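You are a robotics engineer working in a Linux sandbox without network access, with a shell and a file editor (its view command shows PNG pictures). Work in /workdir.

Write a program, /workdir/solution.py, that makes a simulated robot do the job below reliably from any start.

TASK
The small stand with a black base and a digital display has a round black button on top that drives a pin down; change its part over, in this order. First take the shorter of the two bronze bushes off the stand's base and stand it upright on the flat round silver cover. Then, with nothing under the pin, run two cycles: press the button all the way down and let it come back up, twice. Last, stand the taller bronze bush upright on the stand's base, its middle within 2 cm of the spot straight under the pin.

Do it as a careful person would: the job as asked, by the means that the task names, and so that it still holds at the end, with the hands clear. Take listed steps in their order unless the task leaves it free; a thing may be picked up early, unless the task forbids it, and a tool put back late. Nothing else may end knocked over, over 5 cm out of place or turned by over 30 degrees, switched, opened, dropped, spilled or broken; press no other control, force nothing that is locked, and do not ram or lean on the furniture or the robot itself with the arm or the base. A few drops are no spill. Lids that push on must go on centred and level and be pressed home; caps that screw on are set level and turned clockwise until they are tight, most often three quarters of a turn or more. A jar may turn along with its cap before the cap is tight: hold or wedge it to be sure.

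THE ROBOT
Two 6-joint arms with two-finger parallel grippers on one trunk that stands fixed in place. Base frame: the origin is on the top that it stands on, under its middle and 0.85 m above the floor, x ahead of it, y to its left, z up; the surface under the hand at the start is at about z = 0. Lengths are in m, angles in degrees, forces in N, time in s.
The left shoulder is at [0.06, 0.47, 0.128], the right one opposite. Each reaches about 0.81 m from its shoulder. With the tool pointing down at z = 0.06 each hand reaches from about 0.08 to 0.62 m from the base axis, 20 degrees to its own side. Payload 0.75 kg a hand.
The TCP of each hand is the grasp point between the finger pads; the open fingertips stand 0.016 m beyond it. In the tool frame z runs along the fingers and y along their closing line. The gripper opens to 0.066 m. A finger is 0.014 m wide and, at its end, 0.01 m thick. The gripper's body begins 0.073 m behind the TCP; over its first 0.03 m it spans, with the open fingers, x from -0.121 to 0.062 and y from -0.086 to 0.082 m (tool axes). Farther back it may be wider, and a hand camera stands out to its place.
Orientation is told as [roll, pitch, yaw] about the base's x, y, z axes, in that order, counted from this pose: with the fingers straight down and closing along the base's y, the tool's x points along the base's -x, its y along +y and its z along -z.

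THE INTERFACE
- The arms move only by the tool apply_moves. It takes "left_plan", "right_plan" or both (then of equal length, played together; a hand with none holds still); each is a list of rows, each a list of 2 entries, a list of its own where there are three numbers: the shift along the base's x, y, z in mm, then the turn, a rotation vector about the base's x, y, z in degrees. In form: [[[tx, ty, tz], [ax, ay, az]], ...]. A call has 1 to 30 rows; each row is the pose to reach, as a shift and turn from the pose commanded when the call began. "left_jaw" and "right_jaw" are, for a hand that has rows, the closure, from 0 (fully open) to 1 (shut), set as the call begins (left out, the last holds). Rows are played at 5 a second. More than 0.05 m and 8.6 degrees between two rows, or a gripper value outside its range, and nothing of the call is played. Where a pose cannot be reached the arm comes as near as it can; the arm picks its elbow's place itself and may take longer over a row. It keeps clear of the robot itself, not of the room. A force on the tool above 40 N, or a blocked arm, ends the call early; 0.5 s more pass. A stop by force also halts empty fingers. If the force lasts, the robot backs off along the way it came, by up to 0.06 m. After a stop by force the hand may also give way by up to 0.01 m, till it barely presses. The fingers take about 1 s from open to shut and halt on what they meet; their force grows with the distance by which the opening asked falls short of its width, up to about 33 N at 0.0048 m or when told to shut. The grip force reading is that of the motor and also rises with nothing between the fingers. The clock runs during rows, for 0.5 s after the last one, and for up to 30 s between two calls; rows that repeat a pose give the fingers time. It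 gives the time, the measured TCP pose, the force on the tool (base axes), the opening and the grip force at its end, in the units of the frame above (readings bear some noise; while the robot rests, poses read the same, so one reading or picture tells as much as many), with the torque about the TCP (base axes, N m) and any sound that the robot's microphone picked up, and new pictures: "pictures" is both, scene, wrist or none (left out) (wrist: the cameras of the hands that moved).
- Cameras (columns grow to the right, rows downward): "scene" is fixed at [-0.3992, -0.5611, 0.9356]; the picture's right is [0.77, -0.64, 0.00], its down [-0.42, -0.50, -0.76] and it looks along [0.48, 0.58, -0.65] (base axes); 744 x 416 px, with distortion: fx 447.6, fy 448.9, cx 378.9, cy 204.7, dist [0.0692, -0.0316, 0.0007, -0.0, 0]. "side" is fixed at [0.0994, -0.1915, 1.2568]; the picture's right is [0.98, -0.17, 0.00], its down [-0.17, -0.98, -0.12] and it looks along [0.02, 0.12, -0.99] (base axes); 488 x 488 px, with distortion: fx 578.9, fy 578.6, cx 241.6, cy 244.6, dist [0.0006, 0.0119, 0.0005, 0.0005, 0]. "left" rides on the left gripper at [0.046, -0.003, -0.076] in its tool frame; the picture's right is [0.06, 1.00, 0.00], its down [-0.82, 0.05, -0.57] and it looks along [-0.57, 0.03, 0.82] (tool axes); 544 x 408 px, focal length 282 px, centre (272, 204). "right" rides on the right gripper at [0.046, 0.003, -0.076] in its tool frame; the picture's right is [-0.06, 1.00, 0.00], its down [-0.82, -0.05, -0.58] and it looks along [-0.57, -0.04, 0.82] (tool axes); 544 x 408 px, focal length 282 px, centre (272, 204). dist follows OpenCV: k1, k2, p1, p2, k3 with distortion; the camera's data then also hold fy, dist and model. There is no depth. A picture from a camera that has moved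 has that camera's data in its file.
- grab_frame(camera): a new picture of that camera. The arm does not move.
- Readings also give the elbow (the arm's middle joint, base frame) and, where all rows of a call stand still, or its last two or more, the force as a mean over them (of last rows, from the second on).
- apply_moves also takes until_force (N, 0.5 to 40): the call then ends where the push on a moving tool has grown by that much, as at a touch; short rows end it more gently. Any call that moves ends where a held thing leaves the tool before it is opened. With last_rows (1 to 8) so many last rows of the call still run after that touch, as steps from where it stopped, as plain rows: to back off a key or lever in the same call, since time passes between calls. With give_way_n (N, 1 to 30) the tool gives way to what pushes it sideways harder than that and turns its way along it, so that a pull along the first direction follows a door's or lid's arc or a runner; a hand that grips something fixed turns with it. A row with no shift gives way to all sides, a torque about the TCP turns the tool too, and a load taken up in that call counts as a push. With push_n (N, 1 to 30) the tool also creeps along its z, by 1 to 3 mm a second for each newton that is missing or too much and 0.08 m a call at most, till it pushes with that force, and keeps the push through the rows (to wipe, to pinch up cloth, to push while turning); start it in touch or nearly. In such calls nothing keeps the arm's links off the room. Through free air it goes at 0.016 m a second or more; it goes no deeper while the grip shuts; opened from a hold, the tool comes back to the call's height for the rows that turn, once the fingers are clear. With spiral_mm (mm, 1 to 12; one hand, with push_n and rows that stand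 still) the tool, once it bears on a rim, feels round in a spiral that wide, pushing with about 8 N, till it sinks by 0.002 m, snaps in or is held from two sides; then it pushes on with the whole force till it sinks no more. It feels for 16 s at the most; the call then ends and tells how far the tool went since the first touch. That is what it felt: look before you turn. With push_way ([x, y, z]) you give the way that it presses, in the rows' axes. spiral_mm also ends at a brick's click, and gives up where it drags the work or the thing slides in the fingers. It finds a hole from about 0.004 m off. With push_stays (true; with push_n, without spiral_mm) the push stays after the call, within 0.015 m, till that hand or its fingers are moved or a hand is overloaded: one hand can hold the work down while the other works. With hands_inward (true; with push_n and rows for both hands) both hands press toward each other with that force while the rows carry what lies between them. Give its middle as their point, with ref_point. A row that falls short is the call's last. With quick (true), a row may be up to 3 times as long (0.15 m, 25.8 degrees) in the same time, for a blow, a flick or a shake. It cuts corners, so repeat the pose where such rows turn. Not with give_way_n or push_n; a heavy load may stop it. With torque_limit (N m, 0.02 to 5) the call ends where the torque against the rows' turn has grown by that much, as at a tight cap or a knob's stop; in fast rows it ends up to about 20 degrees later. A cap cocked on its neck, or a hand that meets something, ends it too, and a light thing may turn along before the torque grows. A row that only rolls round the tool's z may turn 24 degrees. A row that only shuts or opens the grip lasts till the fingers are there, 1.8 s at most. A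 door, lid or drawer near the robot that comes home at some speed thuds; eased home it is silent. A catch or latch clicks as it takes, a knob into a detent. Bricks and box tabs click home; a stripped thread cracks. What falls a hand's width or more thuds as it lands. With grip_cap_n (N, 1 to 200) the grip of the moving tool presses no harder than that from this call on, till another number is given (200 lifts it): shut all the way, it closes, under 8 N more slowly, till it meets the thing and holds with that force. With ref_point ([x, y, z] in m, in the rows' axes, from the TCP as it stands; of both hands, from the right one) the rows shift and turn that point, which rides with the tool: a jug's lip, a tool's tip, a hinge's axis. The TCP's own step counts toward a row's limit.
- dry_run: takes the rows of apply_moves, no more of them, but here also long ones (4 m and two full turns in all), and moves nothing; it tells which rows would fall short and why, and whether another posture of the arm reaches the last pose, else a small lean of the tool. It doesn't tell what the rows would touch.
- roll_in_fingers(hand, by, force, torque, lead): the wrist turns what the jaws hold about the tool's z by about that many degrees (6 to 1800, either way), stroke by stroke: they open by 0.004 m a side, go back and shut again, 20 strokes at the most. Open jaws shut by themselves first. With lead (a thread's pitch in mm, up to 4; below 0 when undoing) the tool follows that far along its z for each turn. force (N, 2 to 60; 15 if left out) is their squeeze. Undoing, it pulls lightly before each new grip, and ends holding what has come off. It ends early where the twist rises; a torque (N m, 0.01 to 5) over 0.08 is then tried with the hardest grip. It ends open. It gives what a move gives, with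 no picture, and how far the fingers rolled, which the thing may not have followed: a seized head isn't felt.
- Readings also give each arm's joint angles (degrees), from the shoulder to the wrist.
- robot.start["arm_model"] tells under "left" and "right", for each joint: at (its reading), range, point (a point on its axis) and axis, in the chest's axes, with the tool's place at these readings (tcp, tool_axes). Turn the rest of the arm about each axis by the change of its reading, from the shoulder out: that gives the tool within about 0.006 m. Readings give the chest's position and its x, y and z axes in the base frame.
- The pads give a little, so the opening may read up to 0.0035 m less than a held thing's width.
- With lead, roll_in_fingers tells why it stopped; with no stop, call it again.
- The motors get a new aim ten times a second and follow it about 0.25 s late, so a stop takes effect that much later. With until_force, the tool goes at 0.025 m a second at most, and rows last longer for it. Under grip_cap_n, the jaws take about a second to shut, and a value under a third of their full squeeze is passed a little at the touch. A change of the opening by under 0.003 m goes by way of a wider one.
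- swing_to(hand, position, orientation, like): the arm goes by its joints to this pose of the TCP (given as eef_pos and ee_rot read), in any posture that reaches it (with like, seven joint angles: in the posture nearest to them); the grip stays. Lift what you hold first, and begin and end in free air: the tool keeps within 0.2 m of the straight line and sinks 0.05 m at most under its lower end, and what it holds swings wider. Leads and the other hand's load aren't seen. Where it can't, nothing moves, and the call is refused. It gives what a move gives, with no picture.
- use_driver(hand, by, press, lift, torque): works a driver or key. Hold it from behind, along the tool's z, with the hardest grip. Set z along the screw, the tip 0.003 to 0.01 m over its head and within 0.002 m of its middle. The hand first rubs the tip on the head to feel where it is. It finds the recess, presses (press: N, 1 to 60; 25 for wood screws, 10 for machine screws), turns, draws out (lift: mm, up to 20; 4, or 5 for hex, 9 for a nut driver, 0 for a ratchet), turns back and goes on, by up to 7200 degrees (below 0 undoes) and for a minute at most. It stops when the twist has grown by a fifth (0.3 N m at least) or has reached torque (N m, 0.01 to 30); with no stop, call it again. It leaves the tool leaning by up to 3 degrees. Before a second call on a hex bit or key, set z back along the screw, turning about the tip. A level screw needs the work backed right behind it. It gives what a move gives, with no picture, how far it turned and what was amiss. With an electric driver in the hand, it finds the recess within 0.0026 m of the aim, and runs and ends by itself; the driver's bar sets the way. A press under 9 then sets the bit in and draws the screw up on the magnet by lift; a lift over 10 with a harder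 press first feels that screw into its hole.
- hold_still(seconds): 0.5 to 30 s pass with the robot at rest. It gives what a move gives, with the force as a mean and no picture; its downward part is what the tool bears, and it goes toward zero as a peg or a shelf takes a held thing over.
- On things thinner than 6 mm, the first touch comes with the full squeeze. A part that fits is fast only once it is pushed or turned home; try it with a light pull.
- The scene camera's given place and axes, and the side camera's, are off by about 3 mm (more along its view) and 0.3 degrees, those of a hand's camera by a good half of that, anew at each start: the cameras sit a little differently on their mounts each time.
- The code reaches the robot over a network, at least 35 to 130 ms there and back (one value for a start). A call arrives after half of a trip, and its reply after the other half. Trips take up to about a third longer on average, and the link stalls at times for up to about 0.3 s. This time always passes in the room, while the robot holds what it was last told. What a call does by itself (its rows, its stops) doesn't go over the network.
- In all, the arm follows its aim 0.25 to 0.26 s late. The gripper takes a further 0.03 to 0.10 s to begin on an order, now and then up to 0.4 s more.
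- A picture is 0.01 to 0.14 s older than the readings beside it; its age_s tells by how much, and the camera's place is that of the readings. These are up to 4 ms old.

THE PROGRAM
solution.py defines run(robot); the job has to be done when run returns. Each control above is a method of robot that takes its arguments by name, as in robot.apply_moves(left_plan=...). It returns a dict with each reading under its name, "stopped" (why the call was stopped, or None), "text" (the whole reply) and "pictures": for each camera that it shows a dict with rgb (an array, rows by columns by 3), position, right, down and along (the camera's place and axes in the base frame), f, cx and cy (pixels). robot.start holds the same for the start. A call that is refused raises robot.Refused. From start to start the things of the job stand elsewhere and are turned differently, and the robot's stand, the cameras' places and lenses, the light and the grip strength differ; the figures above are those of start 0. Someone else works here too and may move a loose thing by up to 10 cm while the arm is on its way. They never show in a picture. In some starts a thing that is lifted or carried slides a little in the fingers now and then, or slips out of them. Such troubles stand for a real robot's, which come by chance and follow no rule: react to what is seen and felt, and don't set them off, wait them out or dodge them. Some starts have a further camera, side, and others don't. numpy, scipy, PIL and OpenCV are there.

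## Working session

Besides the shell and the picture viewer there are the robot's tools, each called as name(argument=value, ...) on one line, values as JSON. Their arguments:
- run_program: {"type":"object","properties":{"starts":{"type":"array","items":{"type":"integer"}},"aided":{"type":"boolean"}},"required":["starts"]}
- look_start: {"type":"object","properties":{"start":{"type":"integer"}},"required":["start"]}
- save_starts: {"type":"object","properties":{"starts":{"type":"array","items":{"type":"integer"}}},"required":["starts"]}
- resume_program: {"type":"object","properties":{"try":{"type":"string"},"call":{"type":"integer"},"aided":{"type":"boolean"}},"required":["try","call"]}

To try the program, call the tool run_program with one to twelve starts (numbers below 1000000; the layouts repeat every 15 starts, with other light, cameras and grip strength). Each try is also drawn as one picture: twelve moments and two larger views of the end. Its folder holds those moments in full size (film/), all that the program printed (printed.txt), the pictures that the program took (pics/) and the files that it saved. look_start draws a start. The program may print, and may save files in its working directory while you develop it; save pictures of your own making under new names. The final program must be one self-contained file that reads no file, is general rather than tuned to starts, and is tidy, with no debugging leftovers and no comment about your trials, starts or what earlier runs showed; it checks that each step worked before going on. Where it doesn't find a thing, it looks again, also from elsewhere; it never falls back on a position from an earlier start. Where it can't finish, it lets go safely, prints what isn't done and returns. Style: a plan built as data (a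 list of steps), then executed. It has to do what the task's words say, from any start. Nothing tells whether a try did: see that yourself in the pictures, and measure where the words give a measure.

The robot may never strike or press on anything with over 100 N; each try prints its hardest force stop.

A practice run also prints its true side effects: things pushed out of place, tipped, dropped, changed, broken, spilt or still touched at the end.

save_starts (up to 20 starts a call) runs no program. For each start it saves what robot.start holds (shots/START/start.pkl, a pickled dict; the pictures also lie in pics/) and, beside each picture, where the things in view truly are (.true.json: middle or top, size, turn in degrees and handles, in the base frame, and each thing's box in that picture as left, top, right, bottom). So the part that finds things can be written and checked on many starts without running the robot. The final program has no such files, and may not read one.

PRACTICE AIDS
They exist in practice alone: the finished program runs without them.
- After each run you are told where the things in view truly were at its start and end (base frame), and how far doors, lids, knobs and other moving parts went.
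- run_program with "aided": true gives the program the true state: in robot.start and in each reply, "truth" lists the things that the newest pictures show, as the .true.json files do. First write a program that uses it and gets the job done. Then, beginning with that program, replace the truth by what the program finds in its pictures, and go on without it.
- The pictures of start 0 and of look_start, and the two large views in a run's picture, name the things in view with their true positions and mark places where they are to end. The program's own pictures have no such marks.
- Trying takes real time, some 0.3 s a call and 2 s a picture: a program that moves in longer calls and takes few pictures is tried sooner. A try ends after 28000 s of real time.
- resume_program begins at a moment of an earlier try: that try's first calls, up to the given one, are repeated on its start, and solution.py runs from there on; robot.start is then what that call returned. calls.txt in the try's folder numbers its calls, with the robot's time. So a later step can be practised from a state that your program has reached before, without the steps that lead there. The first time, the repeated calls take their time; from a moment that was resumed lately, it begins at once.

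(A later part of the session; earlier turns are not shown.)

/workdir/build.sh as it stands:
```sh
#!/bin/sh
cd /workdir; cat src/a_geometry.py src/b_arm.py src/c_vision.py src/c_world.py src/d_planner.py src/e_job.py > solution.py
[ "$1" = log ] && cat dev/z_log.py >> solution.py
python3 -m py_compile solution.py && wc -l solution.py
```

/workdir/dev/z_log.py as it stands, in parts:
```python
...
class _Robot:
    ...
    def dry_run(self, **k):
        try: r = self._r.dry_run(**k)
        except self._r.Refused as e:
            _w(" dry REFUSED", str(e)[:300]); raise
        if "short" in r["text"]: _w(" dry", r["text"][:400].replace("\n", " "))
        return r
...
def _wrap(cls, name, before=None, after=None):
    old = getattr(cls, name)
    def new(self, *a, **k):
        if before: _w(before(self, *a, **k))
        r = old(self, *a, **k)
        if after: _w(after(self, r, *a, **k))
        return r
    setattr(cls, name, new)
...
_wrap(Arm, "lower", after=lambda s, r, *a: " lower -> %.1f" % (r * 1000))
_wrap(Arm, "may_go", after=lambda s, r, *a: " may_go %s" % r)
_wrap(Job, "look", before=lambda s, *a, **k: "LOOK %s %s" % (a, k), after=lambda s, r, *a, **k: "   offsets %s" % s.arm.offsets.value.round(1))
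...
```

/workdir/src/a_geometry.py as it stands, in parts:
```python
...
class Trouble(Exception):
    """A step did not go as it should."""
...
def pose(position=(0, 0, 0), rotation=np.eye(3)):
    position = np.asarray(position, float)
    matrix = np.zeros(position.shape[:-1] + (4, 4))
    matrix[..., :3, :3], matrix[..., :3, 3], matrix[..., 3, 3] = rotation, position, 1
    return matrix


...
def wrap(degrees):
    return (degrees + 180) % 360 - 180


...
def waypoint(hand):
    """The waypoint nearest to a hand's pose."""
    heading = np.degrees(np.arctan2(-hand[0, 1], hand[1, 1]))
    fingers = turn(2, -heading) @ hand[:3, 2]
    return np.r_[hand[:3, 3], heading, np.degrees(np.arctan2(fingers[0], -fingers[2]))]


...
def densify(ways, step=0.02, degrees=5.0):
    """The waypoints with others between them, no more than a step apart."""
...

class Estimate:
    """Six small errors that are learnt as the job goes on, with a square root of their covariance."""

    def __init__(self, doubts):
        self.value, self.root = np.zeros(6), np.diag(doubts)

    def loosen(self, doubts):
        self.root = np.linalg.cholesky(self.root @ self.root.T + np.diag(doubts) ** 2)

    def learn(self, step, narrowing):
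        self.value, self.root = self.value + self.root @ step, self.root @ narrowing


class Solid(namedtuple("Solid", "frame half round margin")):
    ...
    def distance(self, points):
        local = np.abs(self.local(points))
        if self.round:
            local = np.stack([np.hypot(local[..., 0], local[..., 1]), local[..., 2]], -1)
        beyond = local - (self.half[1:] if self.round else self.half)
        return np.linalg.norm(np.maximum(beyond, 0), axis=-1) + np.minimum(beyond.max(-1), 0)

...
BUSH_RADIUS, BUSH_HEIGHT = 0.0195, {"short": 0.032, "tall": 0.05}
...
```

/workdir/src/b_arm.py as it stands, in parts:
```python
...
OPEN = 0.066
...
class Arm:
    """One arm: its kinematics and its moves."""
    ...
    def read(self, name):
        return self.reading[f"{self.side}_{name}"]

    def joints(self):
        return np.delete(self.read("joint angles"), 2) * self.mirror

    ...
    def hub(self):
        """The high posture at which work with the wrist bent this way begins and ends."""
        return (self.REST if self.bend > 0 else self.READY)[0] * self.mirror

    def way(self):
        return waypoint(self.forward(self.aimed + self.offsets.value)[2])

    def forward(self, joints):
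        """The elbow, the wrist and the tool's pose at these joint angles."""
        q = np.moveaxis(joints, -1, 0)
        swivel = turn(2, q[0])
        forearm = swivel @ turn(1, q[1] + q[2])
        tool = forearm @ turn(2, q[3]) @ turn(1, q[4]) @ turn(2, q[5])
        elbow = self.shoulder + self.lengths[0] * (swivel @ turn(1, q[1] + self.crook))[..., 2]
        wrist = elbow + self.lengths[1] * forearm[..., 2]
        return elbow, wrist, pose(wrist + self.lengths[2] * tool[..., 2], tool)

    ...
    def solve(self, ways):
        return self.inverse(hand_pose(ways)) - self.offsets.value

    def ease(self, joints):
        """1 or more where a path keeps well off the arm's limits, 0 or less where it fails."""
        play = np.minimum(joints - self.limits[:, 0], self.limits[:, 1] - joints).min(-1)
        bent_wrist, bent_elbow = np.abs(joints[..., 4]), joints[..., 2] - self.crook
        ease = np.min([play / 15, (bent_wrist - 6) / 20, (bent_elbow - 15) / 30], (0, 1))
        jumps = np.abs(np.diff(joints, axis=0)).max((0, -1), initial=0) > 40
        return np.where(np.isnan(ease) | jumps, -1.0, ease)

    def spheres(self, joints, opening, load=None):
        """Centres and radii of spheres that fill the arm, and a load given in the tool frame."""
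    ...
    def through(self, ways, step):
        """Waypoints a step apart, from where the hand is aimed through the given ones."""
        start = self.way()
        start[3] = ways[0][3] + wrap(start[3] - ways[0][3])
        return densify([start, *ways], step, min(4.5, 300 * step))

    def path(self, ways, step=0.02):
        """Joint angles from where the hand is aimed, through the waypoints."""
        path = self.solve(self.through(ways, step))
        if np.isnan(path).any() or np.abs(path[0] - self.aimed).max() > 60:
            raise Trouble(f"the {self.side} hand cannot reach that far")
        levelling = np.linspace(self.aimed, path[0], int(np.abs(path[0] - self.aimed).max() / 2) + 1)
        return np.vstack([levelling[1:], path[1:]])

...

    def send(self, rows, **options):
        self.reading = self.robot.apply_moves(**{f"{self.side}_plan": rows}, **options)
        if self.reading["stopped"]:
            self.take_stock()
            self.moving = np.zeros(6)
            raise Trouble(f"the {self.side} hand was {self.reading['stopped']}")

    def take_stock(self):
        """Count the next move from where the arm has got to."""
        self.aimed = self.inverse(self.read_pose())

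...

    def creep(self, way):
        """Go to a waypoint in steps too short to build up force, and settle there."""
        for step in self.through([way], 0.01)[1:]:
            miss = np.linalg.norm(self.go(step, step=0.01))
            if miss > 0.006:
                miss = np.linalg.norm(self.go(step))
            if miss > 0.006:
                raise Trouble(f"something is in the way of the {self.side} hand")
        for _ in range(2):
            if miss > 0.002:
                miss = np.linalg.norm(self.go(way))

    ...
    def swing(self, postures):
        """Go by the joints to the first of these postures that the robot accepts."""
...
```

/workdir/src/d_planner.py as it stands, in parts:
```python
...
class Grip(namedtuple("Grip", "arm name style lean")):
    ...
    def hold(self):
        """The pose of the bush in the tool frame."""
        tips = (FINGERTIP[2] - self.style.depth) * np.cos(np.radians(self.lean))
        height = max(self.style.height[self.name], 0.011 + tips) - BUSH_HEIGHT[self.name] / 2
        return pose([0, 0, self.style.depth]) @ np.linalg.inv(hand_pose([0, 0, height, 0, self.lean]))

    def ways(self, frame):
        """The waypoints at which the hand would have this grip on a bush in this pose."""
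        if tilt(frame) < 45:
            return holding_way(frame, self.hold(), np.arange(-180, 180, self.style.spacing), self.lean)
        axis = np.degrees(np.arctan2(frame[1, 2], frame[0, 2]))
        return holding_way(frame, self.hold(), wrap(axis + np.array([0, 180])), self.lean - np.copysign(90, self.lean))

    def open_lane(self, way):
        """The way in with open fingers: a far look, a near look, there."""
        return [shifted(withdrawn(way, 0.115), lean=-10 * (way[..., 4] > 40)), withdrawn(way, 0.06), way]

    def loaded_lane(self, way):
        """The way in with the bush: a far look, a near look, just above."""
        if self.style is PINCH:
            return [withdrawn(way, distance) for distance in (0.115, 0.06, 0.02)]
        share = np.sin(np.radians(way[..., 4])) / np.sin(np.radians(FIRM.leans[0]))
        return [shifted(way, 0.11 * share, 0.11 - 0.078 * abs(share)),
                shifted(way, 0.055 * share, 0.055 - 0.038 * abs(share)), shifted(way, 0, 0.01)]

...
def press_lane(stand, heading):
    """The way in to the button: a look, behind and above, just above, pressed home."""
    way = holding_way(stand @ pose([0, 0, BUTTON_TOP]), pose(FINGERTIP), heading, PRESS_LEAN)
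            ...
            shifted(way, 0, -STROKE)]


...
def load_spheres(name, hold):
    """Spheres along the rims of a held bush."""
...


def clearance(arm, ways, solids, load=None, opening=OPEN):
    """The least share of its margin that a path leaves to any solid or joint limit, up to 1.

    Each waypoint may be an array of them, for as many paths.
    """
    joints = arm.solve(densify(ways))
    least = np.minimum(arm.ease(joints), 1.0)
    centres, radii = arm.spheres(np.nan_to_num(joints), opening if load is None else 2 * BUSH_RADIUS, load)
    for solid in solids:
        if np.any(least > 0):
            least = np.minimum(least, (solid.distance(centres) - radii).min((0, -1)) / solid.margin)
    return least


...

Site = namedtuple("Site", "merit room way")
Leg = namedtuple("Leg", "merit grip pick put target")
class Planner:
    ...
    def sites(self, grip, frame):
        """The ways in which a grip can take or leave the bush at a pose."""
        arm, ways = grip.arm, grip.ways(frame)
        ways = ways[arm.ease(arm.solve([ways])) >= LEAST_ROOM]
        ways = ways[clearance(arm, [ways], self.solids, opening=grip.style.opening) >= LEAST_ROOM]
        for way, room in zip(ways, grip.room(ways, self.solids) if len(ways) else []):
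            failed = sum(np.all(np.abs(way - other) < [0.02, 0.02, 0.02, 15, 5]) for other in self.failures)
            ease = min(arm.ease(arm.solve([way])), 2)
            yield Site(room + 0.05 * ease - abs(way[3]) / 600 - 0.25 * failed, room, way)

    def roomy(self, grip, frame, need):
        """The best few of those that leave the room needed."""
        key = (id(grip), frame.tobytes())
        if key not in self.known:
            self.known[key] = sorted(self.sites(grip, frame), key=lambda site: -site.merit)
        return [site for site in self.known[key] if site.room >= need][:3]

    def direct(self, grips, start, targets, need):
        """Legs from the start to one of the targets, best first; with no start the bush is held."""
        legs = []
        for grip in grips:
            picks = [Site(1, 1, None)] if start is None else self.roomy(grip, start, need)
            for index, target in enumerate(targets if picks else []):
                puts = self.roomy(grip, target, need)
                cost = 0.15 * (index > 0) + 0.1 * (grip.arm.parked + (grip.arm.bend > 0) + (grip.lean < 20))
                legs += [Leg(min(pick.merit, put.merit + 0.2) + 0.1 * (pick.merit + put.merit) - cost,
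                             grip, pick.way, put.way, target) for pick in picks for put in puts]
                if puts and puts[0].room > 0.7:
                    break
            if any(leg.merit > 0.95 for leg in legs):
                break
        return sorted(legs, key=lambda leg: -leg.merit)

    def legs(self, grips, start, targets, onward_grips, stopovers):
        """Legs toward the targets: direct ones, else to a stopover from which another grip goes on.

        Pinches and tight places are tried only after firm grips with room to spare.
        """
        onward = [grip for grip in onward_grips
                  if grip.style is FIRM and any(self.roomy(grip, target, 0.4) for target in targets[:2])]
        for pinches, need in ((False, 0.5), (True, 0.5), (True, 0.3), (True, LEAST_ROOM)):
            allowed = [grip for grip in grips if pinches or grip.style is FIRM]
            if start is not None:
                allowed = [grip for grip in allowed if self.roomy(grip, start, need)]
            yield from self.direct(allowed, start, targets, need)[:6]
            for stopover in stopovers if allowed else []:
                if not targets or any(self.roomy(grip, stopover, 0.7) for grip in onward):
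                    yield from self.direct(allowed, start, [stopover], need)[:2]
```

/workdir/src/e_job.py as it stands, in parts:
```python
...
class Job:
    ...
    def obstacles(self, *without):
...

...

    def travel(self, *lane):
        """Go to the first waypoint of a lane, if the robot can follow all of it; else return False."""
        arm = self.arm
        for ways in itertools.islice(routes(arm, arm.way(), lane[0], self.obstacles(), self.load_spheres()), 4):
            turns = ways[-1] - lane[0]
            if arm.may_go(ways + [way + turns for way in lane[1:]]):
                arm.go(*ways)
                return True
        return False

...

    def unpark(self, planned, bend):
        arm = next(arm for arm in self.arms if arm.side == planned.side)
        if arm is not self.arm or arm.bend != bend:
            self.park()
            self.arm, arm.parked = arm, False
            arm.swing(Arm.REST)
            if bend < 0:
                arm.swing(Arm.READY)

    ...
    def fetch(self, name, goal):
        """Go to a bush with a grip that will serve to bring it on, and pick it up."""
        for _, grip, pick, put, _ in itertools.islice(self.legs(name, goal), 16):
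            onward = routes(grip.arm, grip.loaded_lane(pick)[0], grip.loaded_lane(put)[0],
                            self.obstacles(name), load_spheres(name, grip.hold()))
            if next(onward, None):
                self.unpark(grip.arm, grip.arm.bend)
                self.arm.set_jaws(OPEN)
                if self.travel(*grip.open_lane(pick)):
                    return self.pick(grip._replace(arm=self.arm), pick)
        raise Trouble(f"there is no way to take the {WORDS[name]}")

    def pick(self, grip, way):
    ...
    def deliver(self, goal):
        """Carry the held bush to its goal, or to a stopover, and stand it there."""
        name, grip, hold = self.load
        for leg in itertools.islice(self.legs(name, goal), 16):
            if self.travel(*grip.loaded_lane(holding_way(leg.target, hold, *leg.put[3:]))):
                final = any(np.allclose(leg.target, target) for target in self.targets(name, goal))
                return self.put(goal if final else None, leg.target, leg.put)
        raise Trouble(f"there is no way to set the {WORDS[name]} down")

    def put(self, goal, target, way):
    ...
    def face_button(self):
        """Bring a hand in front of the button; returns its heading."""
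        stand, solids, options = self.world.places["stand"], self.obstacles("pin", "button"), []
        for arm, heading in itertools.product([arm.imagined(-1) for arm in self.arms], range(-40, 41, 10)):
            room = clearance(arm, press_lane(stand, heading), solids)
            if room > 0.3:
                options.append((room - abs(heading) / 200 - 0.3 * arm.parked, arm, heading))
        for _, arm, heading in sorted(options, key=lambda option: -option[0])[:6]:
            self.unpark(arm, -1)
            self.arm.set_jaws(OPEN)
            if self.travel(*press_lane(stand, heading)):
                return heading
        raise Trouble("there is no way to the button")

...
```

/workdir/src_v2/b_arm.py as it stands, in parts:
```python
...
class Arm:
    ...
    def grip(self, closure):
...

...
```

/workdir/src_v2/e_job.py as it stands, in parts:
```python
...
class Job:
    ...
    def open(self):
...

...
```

```bash
cd /workdir; export OMP_NUM_THREADS=1; cat > dev/sub.py <<'E'
def sub(path, pairs):
    s=open(path).read()
    for a,b in pairs:
        if isinstance(a,tuple):
            i=s.index(a[0]); j=s.index(a[1],i); s=s[:i]+b+s[j:]
        else:
            assert s.count(a)>=1,(path,a); s=s.replace(a,b)
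    open(path,'w').write(s)
E
python3 - <<'E'
exec(open('dev/sub.py').read())
sub('src/a_geometry.py',[("class Estimate:",'''def joint_path(postures):
    """The postures with others between them, near enough together for the robot's rows."""
    dense = [postures[0]]
    for start, end in zip(postures, postures[1:]):
        change = np.abs(end - start)
        dense.extend(np.linspace(start, end, int(max(change.sum() / 6, change[:3].sum() / 3)) + 2)[1:])
    return np.array(dense)


class Estimate:''')])
sub('src/b_arm.py',[
(("    def way(self)","    def forward("),'''    def way(self, joints=None):
        """The waypoint of these joint angles, or the one that the hand is aimed at."""
        return waypoint(self.forward((self.aimed if joints is None else joints) + self.offsets.value)[2])

'''),
("        ease = np.min([play / 15, (bent_wrist - 6) / 20, (bent_elbow - 15) / 30], (0, 1))",
 "        slopes = np.radians([joints[..., 1] + self.crook, joints[..., 1] + joints[..., 2]])\n"
 "        outward = self.lengths[0] * np.sin(slopes[0]) + self.lengths[1] * np.sin(slopes[1])\n"
 "        ease = np.min([play / 15, (bent_wrist - 6) / 20, (bent_elbow - 15) / 30, outward / 0.06], (0, 1))"),
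(("    def path(","    def send("),'''    def may_follow(self, path):
        """Whether the robot's own check lets the arm follow a path of joint angles."""
        rows, _ = self.rows(path[np.unique(np.linspace(0, len(path) - 1, 30).astype(int))])
        try:
            return "short" not in self.robot.dry_run(**{f"{self.side}_plan": rows})["text"]
        except self.robot.Refused:
            return False

'''),
(("    def go(","    def creep("),'''    def follow(self, path):
        for part in np.array_split(path, int(np.ceil(len(path) / 29))):
            rows, self.moving = self.rows(part)
            self.aimed = part[-1]
            self.send(rows + rows[-1:])

    def go(self, *ways, step=0.02, touching=False):
        """Move through the waypoints; returns by how much the hand is off the last one."""
        path = self.solve(self.through(ways, step))
        if np.isnan(path).any() or np.abs(np.diff([self.aimed, *path], axis=0)).max() > 60:
            raise Trouble(f"the {self.side} hand cannot reach that far")
        self.follow(np.vstack([joint_path([self.aimed, path[0]])[1:-1], path[1:]]))
        miss = self.pose()[:3, 3] - ways[-1][:3]
        if not touching:
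            self.take_stock()
        return miss

''')])
sub('src/d_planner.py',[
(("def clearance(","Site = namedtuple"),'''def path_room(arm, joints, solids, load=None, opening=OPEN):
    """The least share of its margin that a path of joint angles leaves to any solid or limit, up to 1."""
    least = np.minimum(arm.ease(joints), 1.0)
    centres, radii = arm.spheres(np.nan_to_num(joints), opening if load is None else 2 * BUSH_RADIUS, load)
    for solid in solids:
        if np.any(least > 0):
            least = np.minimum(least, (solid.distance(centres) - radii).min((0, -1)) / solid.margin)
    return least


def clearance(arm, ways, solids, load=None, opening=OPEN):
    """The same through waypoints; each may be an array of them, for as many paths."""
    return path_room(arm, arm.solve(densify(ways)), solids, load, opening)


def detours(arm, start, end, loaded):
    """Paths between two postures that stray ever more: of the level hand and of the joints by turns."""
    random, first, last = np.random.default_rng(0), arm.way(start), arm.way(end)
    for boldness in np.linspace(0, 1, 200) ** 0.5:
        change = np.r_[last[:3] - first[:3], wrap(last[3] - first[3]), last[4] - first[4]]
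        if abs(change[3]) > 90 and random.random() < min(boldness, 0.5):
            change[3] -= np.copysign(360, change[3])
        shares = np.sort(random.random(2))[:, None]
        strays = random.normal(size=(2, 5)) * [0.1, 0.1, 0.16, 50, 0 if loaded else 25] * boldness
        strays[:, 2] = np.abs(strays[:, 2])
        path = arm.solve(densify([first, *(first + shares * change + strays), first + change]))
        if arm.ease(np.vstack([start, path, end])) > 0:
            yield joint_path([start, *path, end])
        strays = (random.normal(size=(2, 6)) * [25, 15, 20, 35, 25, 35] - [0, 15, 15, 0, 0, 0]) * boldness
        path = joint_path([start, *(start + shares * (end - start) + strays), end])
        ups = arm.forward(path)[2][:, 2, :3]
        if (path[:, 4] * arm.bend > 0).all() and not (loaded and (ups @ ups[-1]).min() < 0.85):
            yield path


def routes(arm, start, end, solids, load=None):
    """Passable paths between two postures: roomy and direct ones first, then tight ones."""
    wanted, tight = 0.9 * min(path_room(arm, np.array([joints]), solids, load) for joints in (start, end)), []
    for path in detours(arm, start, end, load is not None):
        room = path_room(arm, path[::2], solids, load)
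        if room >= max(wanted, 0.05):
            yield path
        elif room >= 0.5:
            tight.append((room, path))
    yield from (path for _, path in sorted(tight, key=lambda entry: -entry[0]))


'''),
('"merit room way")','"merit room way joints")'),
('''            ease = min(arm.ease(arm.solve([way])), 2)
            yield Site(room + 0.05 * ease - abs(way[3]) / 600 - 0.25 * failed, room, way)''',
'''            joints = arm.solve([way])
            yield Site(room + 0.05 * min(arm.ease(joints), 2) - abs(way[3]) / 900 - 0.25 * failed, room, way, joints)'''),
('"""The best few of those that leave the room needed."""','"""Those that leave the room needed, best first."""'),
("if site.room >= need][:3]","if site.room >= need]"),
("[Site(1, 1, None)] if start is None else self.roomy(grip, start, need)","[Site(1, 1, None, grip.arm.aimed)] if start is None else self.roomy(grip, start, need)"),
('''                legs += [Leg(min(pick.merit, put.merit + 0.2) + 0.1 * (pick.merit + put.merit) - cost,
                             grip, pick.way, put.way, target) for pick in picks for put in puts]
''','''                for pick, put in itertools.product(picks, puts):
                    twist = max(np.abs(pick.joints - put.joints).max() - 60, 0) / 400
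                    merit = min(pick.merit, put.merit + 0.1) + 0.1 * (pick.merit + put.merit) - cost - twist
                    legs.append(Leg(merit, grip, pick.way, put.way, target))
'''),
("need)[:6]","need)[:4]"),("need)[:2]\n","need)[:1]\n")])
sub('src/e_job.py',[
(("    def travel(","    def unpark("),'''    def travel(self, lane):
        """Go to the first posture of a lane, if the robot can follow all of it; else return False."""
        arm = self.arm
        if arm.ease(lane) > 0:
            for path in itertools.islice(routes(arm, arm.aimed, lane[0], self.obstacles(), self.load_spheres()), 4):
                if arm.may_follow(np.vstack([path, lane])):
                    arm.follow(path[1:])
                    arm.take_stock()
                    return True
        return False

    def approach(self, lane):
        """The same for a lane of waypoints."""
        return self.travel(self.arm.solve(densify(lane)))

    def park(self):
        """Take the working arm back to its rest, high over its own side of the bench."""
        arm = self.arm
        if arm:
            if not self.travel(arm.hub()[None]):
                raise Trouble(f"the {arm.side} arm finds no way back")
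            arm.swing(Arm.REST)
            arm.parked, self.arm = True, None

'''),
('''            onward = routes(grip.arm, grip.loaded_lane(pick)[0], grip.loaded_lane(put)[0],
                            self.obstacles(name), load_spheres(name, grip.hold()))
            if next(onward, None):''','''            ends = grip.arm.solve([grip.loaded_lane(way)[0] for way in (pick, put)])
            onward = routes(grip.arm, *ends, self.obstacles(name), load_spheres(name, grip.hold()))
            if next(onward, None) is not None:'''),
("self.travel(*grip.open_lane(pick))","self.approach(grip.open_lane(pick))"),
("self.travel(*grip.loaded_lane(","self.approach(grip.loaded_lane("),
("self.travel(*press_lane(stand, heading))","self.approach(press_lane(stand, heading))"),
("goal), 16)","goal), 24)")])
sub('dev/z_log.py',[('_wrap(Arm, "may_go"','_wrap(Job, "travel", after=lambda s, r, *a: " travel %s %s F %s t=%.1f" % (r, s.arm.joints(), s.arm.read("ft_force"), s.arm.reading["time_s"]))\n_wrap(Arm, "may_follow"')])
E
(timeout 570 python3 dev/t_mc.py short "range(0,40,2)" > /tmp/s1.txt 2>&1 & timeout 570 python3 dev/t_mc.py short "range(1,40,2)" >/tmp/s2.txt 2>&1; wait); cat /tmp/s1.txt /tmp/s2.txt | grep -v "min 0.[67]. |  . .. h[-0-9]* r... $"
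```

```text
0 0 OK 10s [46. 13.] min 0.63 | * r 66 h100 r.63 
6 6 OK 10s [78. -6.] min 0.33 | * r 70 h65 r.33 
20 5 OK 10s [52. 53.] min 0.70 | * l 40 h-55 r.70 
26 11 OK 22s [75. 35.] min 0.52 | * l 40 h-70 r.52 >None [ .16 -.2 ] h-100 r1.00  r 55 h0 r.81 
30 0 OK 11s [64. 44.] min 0.52 | * l 40 h-120 r.52 
32 2 OK 8s [ 79. -17.] min 0.52 |  r 63 h60 r.52 
3 3 OK 8s [50. 32.] min 0.44 | * l 40 h-90 r.44 
5 5 OK 7s [62. 23.] min 0.60 | * l 48 h-75 r.60 
7 7 FAIL 6s [87. -3.] min 0.00 |  Trouble: there is no way to take the shorter bush
11 11 OK 17s [49. 54.] min 0.57 | * l 33 h-85 r.57 >None [ .16 -.2 ] h-100 r.71  r 55 h0 r.81 
13 13 OK 9s [83. 45.] min 0.24 | * l 33 h-70 r.24 
29 14 OK 12s [69. 23.] min 0.29 | * r 55 h-60 r.29 
33 3 OK 11s [ 50. -34.] min 0.67 |  r -35 h-80 r.67 
39 9 OK 11s [40. 49.] min 0.39 | * r -30 h120 r.39 
```

```bash
cd /workdir; ./build.sh log
```

```text
1509 solution.py
```

run_program(starts=[2,9,14,6], aided=true)

```text
start 2: the program ran to its end; ended at 228 s after 129 calls; force stops 0; side effects: none; picture: runs/016_start2/film.png
truly, at the start (base frame, m): bronze bush middle [0.368, -0.14, 0.061], turned -90.0 degrees; bearing cover middle [0.093, -0.244, 0.006], turned 179.0 degrees; gauge plunger middle [0.371, -0.14, 0.203], slid to -0.0 (shut 0.0, open 0.07); bronze bush middle [0.173, -0.089, 0.025], turned 82.0 degrees; gauge table top [0.371, -0.14, 0.045], turned 180.0 degrees; metal ring middle [0.39, 0.325, 0.135], turned -100.0 degrees; metal ring middle [0.39, 0.65, 0.135], turned -86.0 degrees; twenty-eighth bench conveyor roller middle [0.39, 0.47, 0.044], turned to 0.0 degrees (shut 0.0, open 360.0); twenty-ninth bench conveyor roller middle [0.39, 0.424, 0.044], turned to -0.0 degrees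 (shut 0.0, open 360.0); twenty-seventh bench conveyor roller middle [0.39, 0.515, 0.044], turned to 0.0 degrees (shut 0.0, open 360.0); thirtieth bench conveyor roller middle [0.39, 0.378, 0.044], turned to -0.0 degrees (shut 0.0, open 360.0); twenty-sixth bench conveyor roller middle [0.39, 0.561, 0.044], turned to 0.0 degrees (shut 0.0, open 360.0); bench scale middle [0.41, -0.535, 0.03], turned -90.0 degrees; tare button middle [0.245, -0.61, 0.042], slid to -0.0 (shut 0.0, open 0.002); thirty-first bench conveyor roller middle [0.39, 0.332, 0.044], turned to -0.0 degrees (shut 0.0, open 360.0); twenty-fifth bench conveyor roller middle [0.39, 0.607, 0.044], turned to 0.0 degrees (shut 0.0, open 360.0)
truly, at the end (base frame, m): bronze bush middle [0.094, -0.242, 0.028], turned -81.0 degrees; bearing cover middle [0.093, -0.244, 0.006], turned 179.0 degrees; gauge plunger middle [0.371, -0.14, 0.203], slid to -0.0 (shut 0.0, open 0.07); bronze bush middle [0.377, -0.137, 0.07], turned 38.0 degrees; gauge table top [0.371, -0.14, 0.045], turned 180.0 degrees; metal ring middle [0.39, 0.325, 0.135], turned -100.0 degrees; metal ring middle [0.39, 0.65, 0.135], turned -86.0 degrees; twenty-eighth bench conveyor roller middle [0.39, 0.47, 0.044], turned to 0.0 degrees (shut 0.0, open 360.0); twenty-ninth bench conveyor roller middle [0.39, 0.424, 0.044], turned to -0.0 degrees (shut 0.0, open 360.0); twenty-seventh bench conveyor roller middle [0.39, 0.515, 0.044], turned to 0.0 degrees (shut 0.0, open 360.0); thirtieth bench conveyor roller middle [0.39, 0.378, 0.044], turned to -0.0 degrees (shut 0.0, open 360.0); twenty-sixth bench conveyor roller middle [0.39, 0.561, 0.044], turned to 0.0 degrees (shut 0.0, open 360.0); thirty-first bench conveyor roller middle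 [0.39, 0.332, 0.044], turned to -0.0 degrees (shut 0.0, open 360.0); twenty-fifth bench conveyor roller middle [0.39, 0.607, 0.044], turned to 0.0 degrees (shut 0.0, open 360.0); thirty-second bench conveyor roller middle [0.39, 0.287, 0.044], turned to -0.0 degrees (shut 0.0, open 360.0); twenty-fourth bench conveyor roller middle [0.39, 0.653, 0.044], turned to 0.0 degrees (shut 0.0, open 360.0)
truly, parts that move: gauge plunger slides from 0 (shut) to 70 (open) mm: -0 at the start, -0 to 70 on the way, -0 at the end; twenty-eighth bench conveyor roller turns from 0 (shut) to 360 (open) degrees: 0 at the start, 0 to 0 on the way, 0 at the end; twenty-ninth bench conveyor roller turns from 0 (shut) to 360 (open) degrees: -0 at the start, -0 to -0 on the way, -0 at the end; twenty-seventh bench conveyor roller turns from 0 (shut) to 360 (open) degrees: 0 at the start, 0 to 0 on the way, 0 at the end; thirtieth bench conveyor roller turns from 0 (shut) to 360 (open) degrees: -0 at the start, -0 to -0 on the way, -0 at the end; twenty-sixth bench conveyor roller turns from 0 (shut) to 360 (open) degrees: 0 at the start, 0 to 0 on the way, 0 at the end; tare button slides from 0 (shut) to 2 (open) mm: -0 at the start, -0 to -0 on the way, -0 at the end; thirty-first bench conveyor roller turns from 0 (shut) to 360 (open) degrees: -0 at the start, -0 to -0 on the way, -0 at the end
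Done: stand the shorter bush on the cover
Done: run the first cycle
Done: run the second cycle
Done: stand the taller bush under the pin
Done: clear the hands and check both bushes

start 9: the program ran to its end; ended at 289 s after 167 calls; force stops 0; side effects: none; picture: runs/016_start9/film.png
truly, at the start (base frame, m): bronze bush middle [0.33, -0.17, 0.061], turned -90.0 degrees; bearing cover middle [0.088, -0.186, 0.006], turned 175.0 degrees; gauge plunger middle [0.333, -0.17, 0.203], slid to -0.0 (shut 0.0, open 0.07); bronze bush middle [0.127, -0.069, 0.025], turned -48.0 degrees; gauge table top [0.333, -0.17, 0.045], turned 180.0 degrees; metal ring middle [0.39, 0.55, 0.135], turned -86.0 degrees; twenty-sixth bench conveyor roller middle [0.39, 0.461, 0.044], turned to 0.0 degrees (shut 0.0, open 360.0); twenty-fifth bench conveyor roller middle [0.39, 0.507, 0.044], turned to 0.0 degrees (shut 0.0, open 360.0); twenty-seventh bench conveyor roller middle [0.39, 0.415, 0.044], turned to 0.0 degrees (shut 0.0, open 360.0); twenty-fourth bench conveyor roller middle [0.39, 0.553, 0.044], turned to 0.0 degrees (shut 0.0, open 360.0); twenty-eighth bench conveyor roller middle [0.39, 0.37, 0.044], turned to 0.0 degrees (shut 0.0, open 360.0); metal ring middle [0.39, 0.225, 0.135], turned -100.0 degrees; bench scale middle [0.372, -0.565, 0.03], turned -90.0 degrees; twenty-third bench conveyor roller middle [0.39, 0.598, 0.044], turned to 0.0 degrees (shut 0.0, open 360.0); twenty-ninth bench conveyor roller middle [0.39, 0.324, 0.044], turned to -0.0 degrees (shut 0.0, open 360.0); tare button middle [0.207, -0.64, 0.042], slid to -0.0 (shut 0.0, open 0.002)
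truly, at the end (base frame, m): bronze bush middle [0.094, -0.188, 0.028], turned -79.0 degrees; bearing cover middle [0.088, -0.186, 0.006], turned 175.0 degrees; gauge plunger middle [0.333, -0.17, 0.203], slid to -0.0 (shut 0.0, open 0.07); bronze bush middle [0.334, -0.17, 0.07], turned -98.0 degrees; gauge table top [0.333, -0.17, 0.045], turned 180.0 degrees; metal ring middle [0.39, 0.55, 0.135], turned -86.0 degrees; twenty-sixth bench conveyor roller middle [0.39, 0.461, 0.044], turned to 0.0 degrees (shut 0.0, open 360.0); twenty-fifth bench conveyor roller middle [0.39, 0.507, 0.044], turned to 0.0 degrees (shut 0.0, open 360.0); twenty-seventh bench conveyor roller middle [0.39, 0.415, 0.044], turned to 0.0 degrees (shut 0.0, open 360.0); twenty-fourth bench conveyor roller middle [0.39, 0.553, 0.044], turned to 0.0 degrees (shut 0.0, open 360.0); twenty-eighth bench conveyor roller middle [0.39, 0.37, 0.044], turned to 0.0 degrees (shut 0.0, open 360.0); metal ring middle [0.39, 0.225, 0.135], turned -100.0 degrees; twenty-third bench conveyor roller middle [0.39, 0.598, 0.044], turned to 0.0 degrees (shut 0.0, open 360.0); twenty-ninth bench conveyor roller middle [0.39, 0.324, 0.044], turned to -0.0 degrees (shut 0.0, open 360.0); twenty-second bench conveyor roller middle [0.39, 0.644, 0.044], turned to 0.0 degrees (shut 0.0, open 360.0); thirtieth bench conveyor roller middle [0.39, 0.278, 0.044], turned to -0.0 degrees (shut 0.0, open 360.0)
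truly, parts that move: gauge plunger slides from 0 (shut) to 70 (open) mm: -0 at the start, -0 to 70 on the way, -0 at the end; twenty-sixth bench conveyor roller turns from 0 (shut) to 360 (open) degrees: 0 at the start, 0 to 0 on the way, 0 at the end; twenty-fifth bench conveyor roller turns from 0 (shut) to 360 (open) degrees: 0 at the start, 0 to 0 on the way, 0 at the end; twenty-seventh bench conveyor roller turns from 0 (shut) to 360 (open) degrees: 0 at the start, 0 to 0 on the way, 0 at the end; twenty-fourth bench conveyor roller turns from 0 (shut) to 360 (open) degrees: 0 at the start, 0 to 0 on the way, 0 at the end; twenty-eighth bench conveyor roller turns from 0 (shut) to 360 (open) degrees: 0 at the start, 0 to 0 on the way, 0 at the end; twenty-third bench conveyor roller turns from 0 (shut) to 360 (open) degrees: 0 at the start, 0 to 0 on the way, 0 at the end; twenty-ninth bench conveyor roller turns from 0 (shut) to 360 (open) degrees: -0 at the start, -0 to -0 on the way, -0 at the end
Done: stand the shorter bush on the cover
Done: run the first cycle
Done: run the second cycle
Done: stand the taller bush under the pin
Done: clear the hands and check both bushes

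start 14: the program ran to its end; ended at 231 s after 130 calls; force stops 0; side effects: none; picture: runs/016_start14/film.png
truly, at the start (base frame, m): bronze bush middle [0.33, -0.185, 0.061], turned -90.0 degrees; bearing cover middle [0.109, -0.218, 0.006], turned -134.0 degrees; gauge plunger middle [0.333, -0.185, 0.203], slid to -0.0 (shut 0.0, open 0.07); bronze bush middle [0.161, -0.061, 0.025], turned -112.0 degrees; gauge table top [0.333, -0.185, 0.045], turned 180.0 degrees; metal ring middle [0.39, 0.55, 0.135], turned -86.0 degrees; twenty-sixth bench conveyor roller middle [0.39, 0.461, 0.044], turned to 0.0 degrees (shut 0.0, open 360.0); twenty-fifth bench conveyor roller middle [0.39, 0.507, 0.044], turned to 0.0 degrees (shut 0.0, open 360.0); twenty-seventh bench conveyor roller middle [0.39, 0.415, 0.044], turned to 0.0 degrees (shut 0.0, open 360.0); twenty-fourth bench conveyor roller middle [0.39, 0.553, 0.044], turned to 0.0 degrees (shut 0.0, open 360.0); twenty-eighth bench conveyor roller middle [0.39, 0.37, 0.044], turned to 0.0 degrees (shut 0.0, open 360.0); metal ring middle [0.39, 0.225, 0.135], turned -100.0 degrees; bench scale middle [0.372, -0.58, 0.03], turned -90.0 degrees; twenty-third bench conveyor roller middle [0.39, 0.598, 0.044], turned to 0.0 degrees (shut 0.0, open 360.0); twenty-ninth bench conveyor roller middle [0.39, 0.324, 0.044], turned to -0.0 degrees (shut 0.0, open 360.0); twenty-second bench conveyor roller middle [0.39, 0.644, 0.044], turned to 0.0 degrees (shut 0.0, open 360.0)
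truly, at the end (base frame, m): bronze bush middle [0.107, -0.216, 0.028], turned -85.0 degrees; bearing cover middle [0.109, -0.218, 0.006], turned -134.0 degrees; gauge plunger middle [0.333, -0.185, 0.203], slid to -0.0 (shut 0.0, open 0.07); bronze bush middle [0.337, -0.182, 0.07], turned -149.0 degrees; gauge table top [0.333, -0.185, 0.045], turned 180.0 degrees; metal ring middle [0.39, 0.55, 0.135], turned -86.0 degrees; twenty-sixth bench conveyor roller middle [0.39, 0.461, 0.044], turned to 0.0 degrees (shut 0.0, open 360.0); twenty-fifth bench conveyor roller middle [0.39, 0.507, 0.044], turned to 0.0 degrees (shut 0.0, open 360.0); twenty-seventh bench conveyor roller middle [0.39, 0.415, 0.044], turned to 0.0 degrees (shut 0.0, open 360.0); twenty-fourth bench conveyor roller middle [0.39, 0.553, 0.044], turned to 0.0 degrees (shut 0.0, open 360.0); twenty-eighth bench conveyor roller middle [0.39, 0.37, 0.044], turned to 0.0 degrees (shut 0.0, open 360.0); metal ring middle [0.39, 0.225, 0.135], turned -100.0 degrees; twenty-third bench conveyor roller middle [0.39, 0.598, 0.044], turned to 0.0 degrees (shut 0.0, open 360.0); twenty-ninth bench conveyor roller middle [0.39, 0.324, 0.044], turned to -0.0 degrees (shut 0.0, open 360.0); twenty-second bench conveyor roller middle [0.39, 0.644, 0.044], turned to 0.0 degrees (shut 0.0, open 360.0); thirtieth bench conveyor roller middle [0.39, 0.278, 0.044], turned to -0.0 degrees (shut 0.0, open 360.0)
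truly, parts that move: gauge plunger slides from 0 (shut) to 70 (open) mm: -0 at the start, -0 to 70 on the way, -0 at the end; twenty-sixth bench conveyor roller turns from 0 (shut) to 360 (open) degrees: 0 at the start, 0 to 0 on the way, 0 at the end; twenty-fifth bench conveyor roller turns from 0 (shut) to 360 (open) degrees: 0 at the start, 0 to 0 on the way, 0 at the end; twenty-seventh bench conveyor roller turns from 0 (shut) to 360 (open) degrees: 0 at the start, 0 to 0 on the way, 0 at the end; twenty-fourth bench conveyor roller turns from 0 (shut) to 360 (open) degrees: 0 at the start, 0 to 0 on the way, 0 at the end; twenty-eighth bench conveyor roller turns from 0 (shut) to 360 (open) degrees: 0 at the start, 0 to 0 on the way, 0 at the end; twenty-third bench conveyor roller turns from 0 (shut) to 360 (open) degrees: 0 at the start, 0 to 0 on the way, 0 at the end; twenty-ninth bench conveyor roller turns from 0 (shut) to 360 (open) degrees: -0 at the start, -0 to -0 on the way, -0 at the end
Done: stand the shorter bush on the cover
Done: run the first cycle
Done: run the second cycle
Done: stand the taller bush under the pin
Done: clear the hands and check both bushes

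start 6: the program ran to its end; ended at 306 s after 157 calls; force stops 0; side effects: none; picture: runs/016_start6/film.png
truly, at the start (base frame, m): bronze bush middle [0.33, 0.073, 0.061], turned -90.0 degrees; bearing cover middle [0.151, 0.032, 0.006], turned -12.0 degrees; gauge plunger middle [0.333, 0.073, 0.203], slid to -0.0 (shut 0.0, open 0.07); bronze bush middle [0.054, 0.165, 0.025], turned -176.0 degrees; gauge table top [0.333, 0.073, 0.045], turned 180.0 degrees; metal ring middle [0.39, 0.425, 0.135], turned -100.0 degrees; thirtieth bench conveyor roller middle [0.39, 0.478, 0.044], turned to -0.0 degrees (shut 0.0, open 360.0); thirty-first bench conveyor roller middle [0.39, 0.432, 0.044], turned to -0.0 degrees (shut 0.0, open 360.0); twenty-ninth bench conveyor roller middle [0.39, 0.524, 0.044], turned to -0.0 degrees (shut 0.0, open 360.0); thirty-second bench conveyor roller middle [0.39, 0.387, 0.044], turned to -0.0 degrees (shut 0.0, open 360.0); tare button middle [0.207, -0.397, 0.042], slid to -0.0 (shut 0.0, open 0.002); twenty-eighth bench conveyor roller middle [0.39, 0.57, 0.044], turned to 0.0 degrees (shut 0.0, open 360.0); thirty-third bench conveyor roller middle [0.39, 0.341, 0.044], turned to -0.0 degrees (shut 0.0, open 360.0); twenty-seventh bench conveyor roller middle [0.39, 0.615, 0.044], turned to 0.0 degrees (shut 0.0, open 360.0); bench scale middle [0.372, -0.322, 0.03], turned -90.0 degrees; metal ring middle [0.39, 0.75, 0.135], turned -86.0 degrees
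truly, at the end (base frame, m): bronze bush middle [0.154, 0.026, 0.028], turned -141.0 degrees; bearing cover middle [0.151, 0.032, 0.006], turned -12.0 degrees; gauge plunger middle [0.333, 0.073, 0.203], slid to -0.0 (shut 0.0, open 0.07); bronze bush middle [0.336, 0.073, 0.07], turned -157.0 degrees; gauge table top [0.333, 0.073, 0.045], turned -180.0 degrees; tare button middle [0.207, -0.397, 0.042], slid to -0.0 (shut 0.0, open 0.002); metal ring middle [0.39, 0.425, 0.135], turned -100.0 degrees; bench scale middle [0.372, -0.322, 0.03], turned -90.0 degrees; thirtieth bench conveyor roller middle [0.39, 0.478, 0.044], turned to -0.0 degrees (shut 0.0, open 360.0); thirty-first bench conveyor roller middle [0.39, 0.432, 0.044], turned to -0.0 degrees (shut 0.0, open 360.0); twenty-ninth bench conveyor roller middle [0.39, 0.524, 0.044], turned to -0.0 degrees (shut 0.0, open 360.0); metal ring middle [0.39, 0.75, 0.135], turned -86.0 degrees; thirty-second bench conveyor roller middle [0.39, 0.387, 0.044], turned to -0.0 degrees (shut 0.0, open 360.0); twenty-eighth bench conveyor roller middle [0.39, 0.57, 0.044], turned to 0.0 degrees (shut 0.0, open 360.0); thirty-third bench conveyor roller middle [0.39, 0.341, 0.044], turned to -0.0 degrees (shut 0.0, open 360.0)
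truly, parts that move: gauge plunger slides from 0 (shut) to 70 (open) mm: -0 at the start, -0 to 70 on the way, -0 at the end; thirtieth bench conveyor roller turns from 0 (shut) to 360 (open) degrees: -0 at the start, -0 to -0 on the way, -0 at the end; thirty-first bench conveyor roller turns from 0 (shut) to 360 (open) degrees: -0 at the start, -0 to -0 on the way, -0 at the end; twenty-ninth bench conveyor roller turns from 0 (shut) to 360 (open) degrees: -0 at the start, -0 to -0 on the way, -0 at the end; thirty-second bench conveyor roller turns from 0 (shut) to 360 (open) degrees: -0 at the start, -0 to -0 on the way, -0 at the end; tare button slides from 0 (shut) to 2 (open) mm: -0 at the start, -0 to -0 on the way, -0 at the end; twenty-eighth bench conveyor roller turns from 0 (shut) to 360 (open) degrees: 0 at the start, 0 to 0 on the way, 0 at the end; thirty-third bench conveyor roller turns from 0 (shut) to 360 (open) degrees: -0 at the start, -0 to -0 on the way, -0 at the end
Done: stand the shorter bush on the cover
Done: run the first cycle
Done: run the second cycle
Done: stand the taller bush under the pin
Done: clear the hands and check both bushes
```

```bash
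cd /workdir; python3 dev/sum.py 016 e
```

```text
016_start14 
  PICK short right r0.79 h0. l63. [3:st.85 sh.87(2,1,0)] [4:sh.80(0,1,0)] [5:sh.86(0,2,0)] [6:sh.84(-0,2,0)] 
  PUT cover h0. l63. [9:sh.88(3,-4,1) st.81 co.70(4,-2,0)] [12:sh.87(1,-2,1) co.68(1,-1,0)] [15:sh.82(1,0,-0)] lowe0.2 [16:st.69 sh.81(4,-2,0) co.69(2,-1,0)] [21:st.81] disp9.00 
  PRESS h0. l50. lowe0.9 [22:st.86] disp0.98 [25:st.85] disp0.98 
  PRESS h0. l50. lowe0.6 [26:st.87] disp0.99 
  PICK tall right* r0.80 h40. l66. [29:ta.87(2,-1,0)] [30:ta.93(0,-2,0)] [31:ta.87(0,-1,0)] [32:ta.86(1,-1,0)] SLID6.8 
  PUT stand h0. l66. [35:ta.86(1,-0,-1) st.83] [36:ta.85(0,2,0) st.80] [37:ta.85(-1,1,-0)] lowe-0.4 [38:st.89 ta.91(-1,1,0)]
016_start2 
  PICK short right r0.79 h0. l63. [3:st.87 sh.90(-4,-1,0)] [4:sh.80(-5,-2,0)] [5:sh.86(-5,-2,0)] [6:sh.82(-6,-2,1)] 
  PUT cover h10. l63. [9:sh.92(-5,3,-4) st.86 co.68(-3,2,0)] [12:sh.89(-5,2,-3) co.57(-3,2,0)] [15:sh.90(-5,1,-2)] lowe-2.7 [16:st.66 sh.91(-6,1,0) co.69(-4,3,0)] [21:st.87] disp9.00 
  PRESS h0. l50. lowe1.6 [22:st.86] disp0.98 [25:st.84] disp0.98 
  PRESS h0. l50. lowe1.3 [26:st.88] disp1.00 
  PICK tall right r1.00 h30. l63. [29:st.81 ta.92(-5,-2,0)] [30:ta.92(-4,-2,0)] [31:ta.89(-5,-2,0)] [32:ta.74(-4,-3,0)] 
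  PUT stand h0. l63. [35:ta.90(-7,-2,3)] SLID22.3 [35:st.81] [36:ta.89(-6,-2,1) st.85] [37:ta.86(-6,-1,1)] lowe0.5 [38:st.86 ta.92(-4,-1,0)]
016_start6 
  PICK short left r0.79 h0. l63. [3:st.75 sh.87(-1,6,0)] [4:sh.80(-2,6,0)] [5:sh.84(-2,6,0)] [6:sh.80(-2,6,0)] 
  PUT None h0. l63. [9:sh.75(-3,6,1) st.62] [10:sh.81(-2,6,0)] [11:sh.86(-3,6,-0)] lowe0.2 [12:st.71 sh.82(-1,5,0)] 
  PICK short left r0.64 h0. l45. [15:st.70 sh.88(-1,6,0)] [16:sh.85(-2,6,0)] [17:sh.78(-2,6,0)] [18:sh.73(-2,6,-1)] 
  PUT cover h-50. l45. [21:sh.83(-0,6,0) co.95(-0,5,0)] [22:sh.71(-0,5,-1) co.96(-0,5,0)] [23:sh.60(-2,7,2)] lowe1.3 [24:sh.92(-2,7,0) co.87(-0,6,0)] [27:st.81] disp9.00 
  PRESS h-10. l50. lowe-2.3 [28:st.79] disp0.99 [31:st.79] disp0.99 
  PRESS h-10. l50. lowe-2.3 [32:st.80] disp0.99 
  PICK tall left r1.00 h-20. l63. [35:st.42 ta.85(2,3,0)] [36:ta.91(0,4,0)] [37:ta.87(-1,5,0)] [38:ta.79(-0,5,0)] 
  PUT stand h0. l63. [41:ta.82(-2,5,-1) st.73] [42:ta.79(-4,5,-1) st.74] [43:ta.80(-5,5,-2)] lowe-1.7 [44:st.76 ta.90(-2,6,0)]
016_start9 
  PICK short right r0.79 h0. l63. [3:st.85 sh.88(-1,-0,0)] [4:sh.80(-2,-0,0)] [5:sh.86(-2,-1,0)] [6:sh.82(-1,-1,0)] 
  PUT cover h10. l63. [9:sh.88(-7,3,-1) st.76 co.57(-10,-1,0)] [12:sh.87(-6,2,-1) co.63(-3,-0,0)] [15:sh.91(-6,1,-0)] lowe-0.9 [16:st.63 sh.79(-6,1,0) co.70(-4,0,0)] [21:st.86] disp9.00 
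  PRESS h0. l50. lowe-1.1 [22:st.84] disp0.99 [25:st.84] disp0.99 
  PRESS h0. l50. lowe-1.2 [26:st.84] disp0.99 
  PICK tall right r0.95 h50. l45. [29:ta.90(-2,-1,0)] [30:ta.89(-2,-1,0)] [31:ta.85(-2,-1,0)] [32:ta.82(-2,-0,-1)] 
  PUT None h0. l45. [35:ta.80(-1,0,-0) st.88] [36:ta.84(-1,-0,-1)] [37:ta.81(0,-1,-2)] lowe-2.2 [38:st.83 ta.92(-2,-1,0)] 
  PICK tall right r1.00 h0. l63. [41:st.87 ta.89(-4,-1,0)] [42:ta.88(-3,-1,0)] [43:ta.80(-3,-1,0)] [44:ta.78(-2,-0,0)] 
  PUT stand h0. l63. [47:ta.82(-3,0,0) st.85] [48:ta.74(-2,-1,-0) st.81] [49:ta.78(-1,-2,-0)] lowe-0.6 [50:st.85 ta.85(-1,-1,0)]
```

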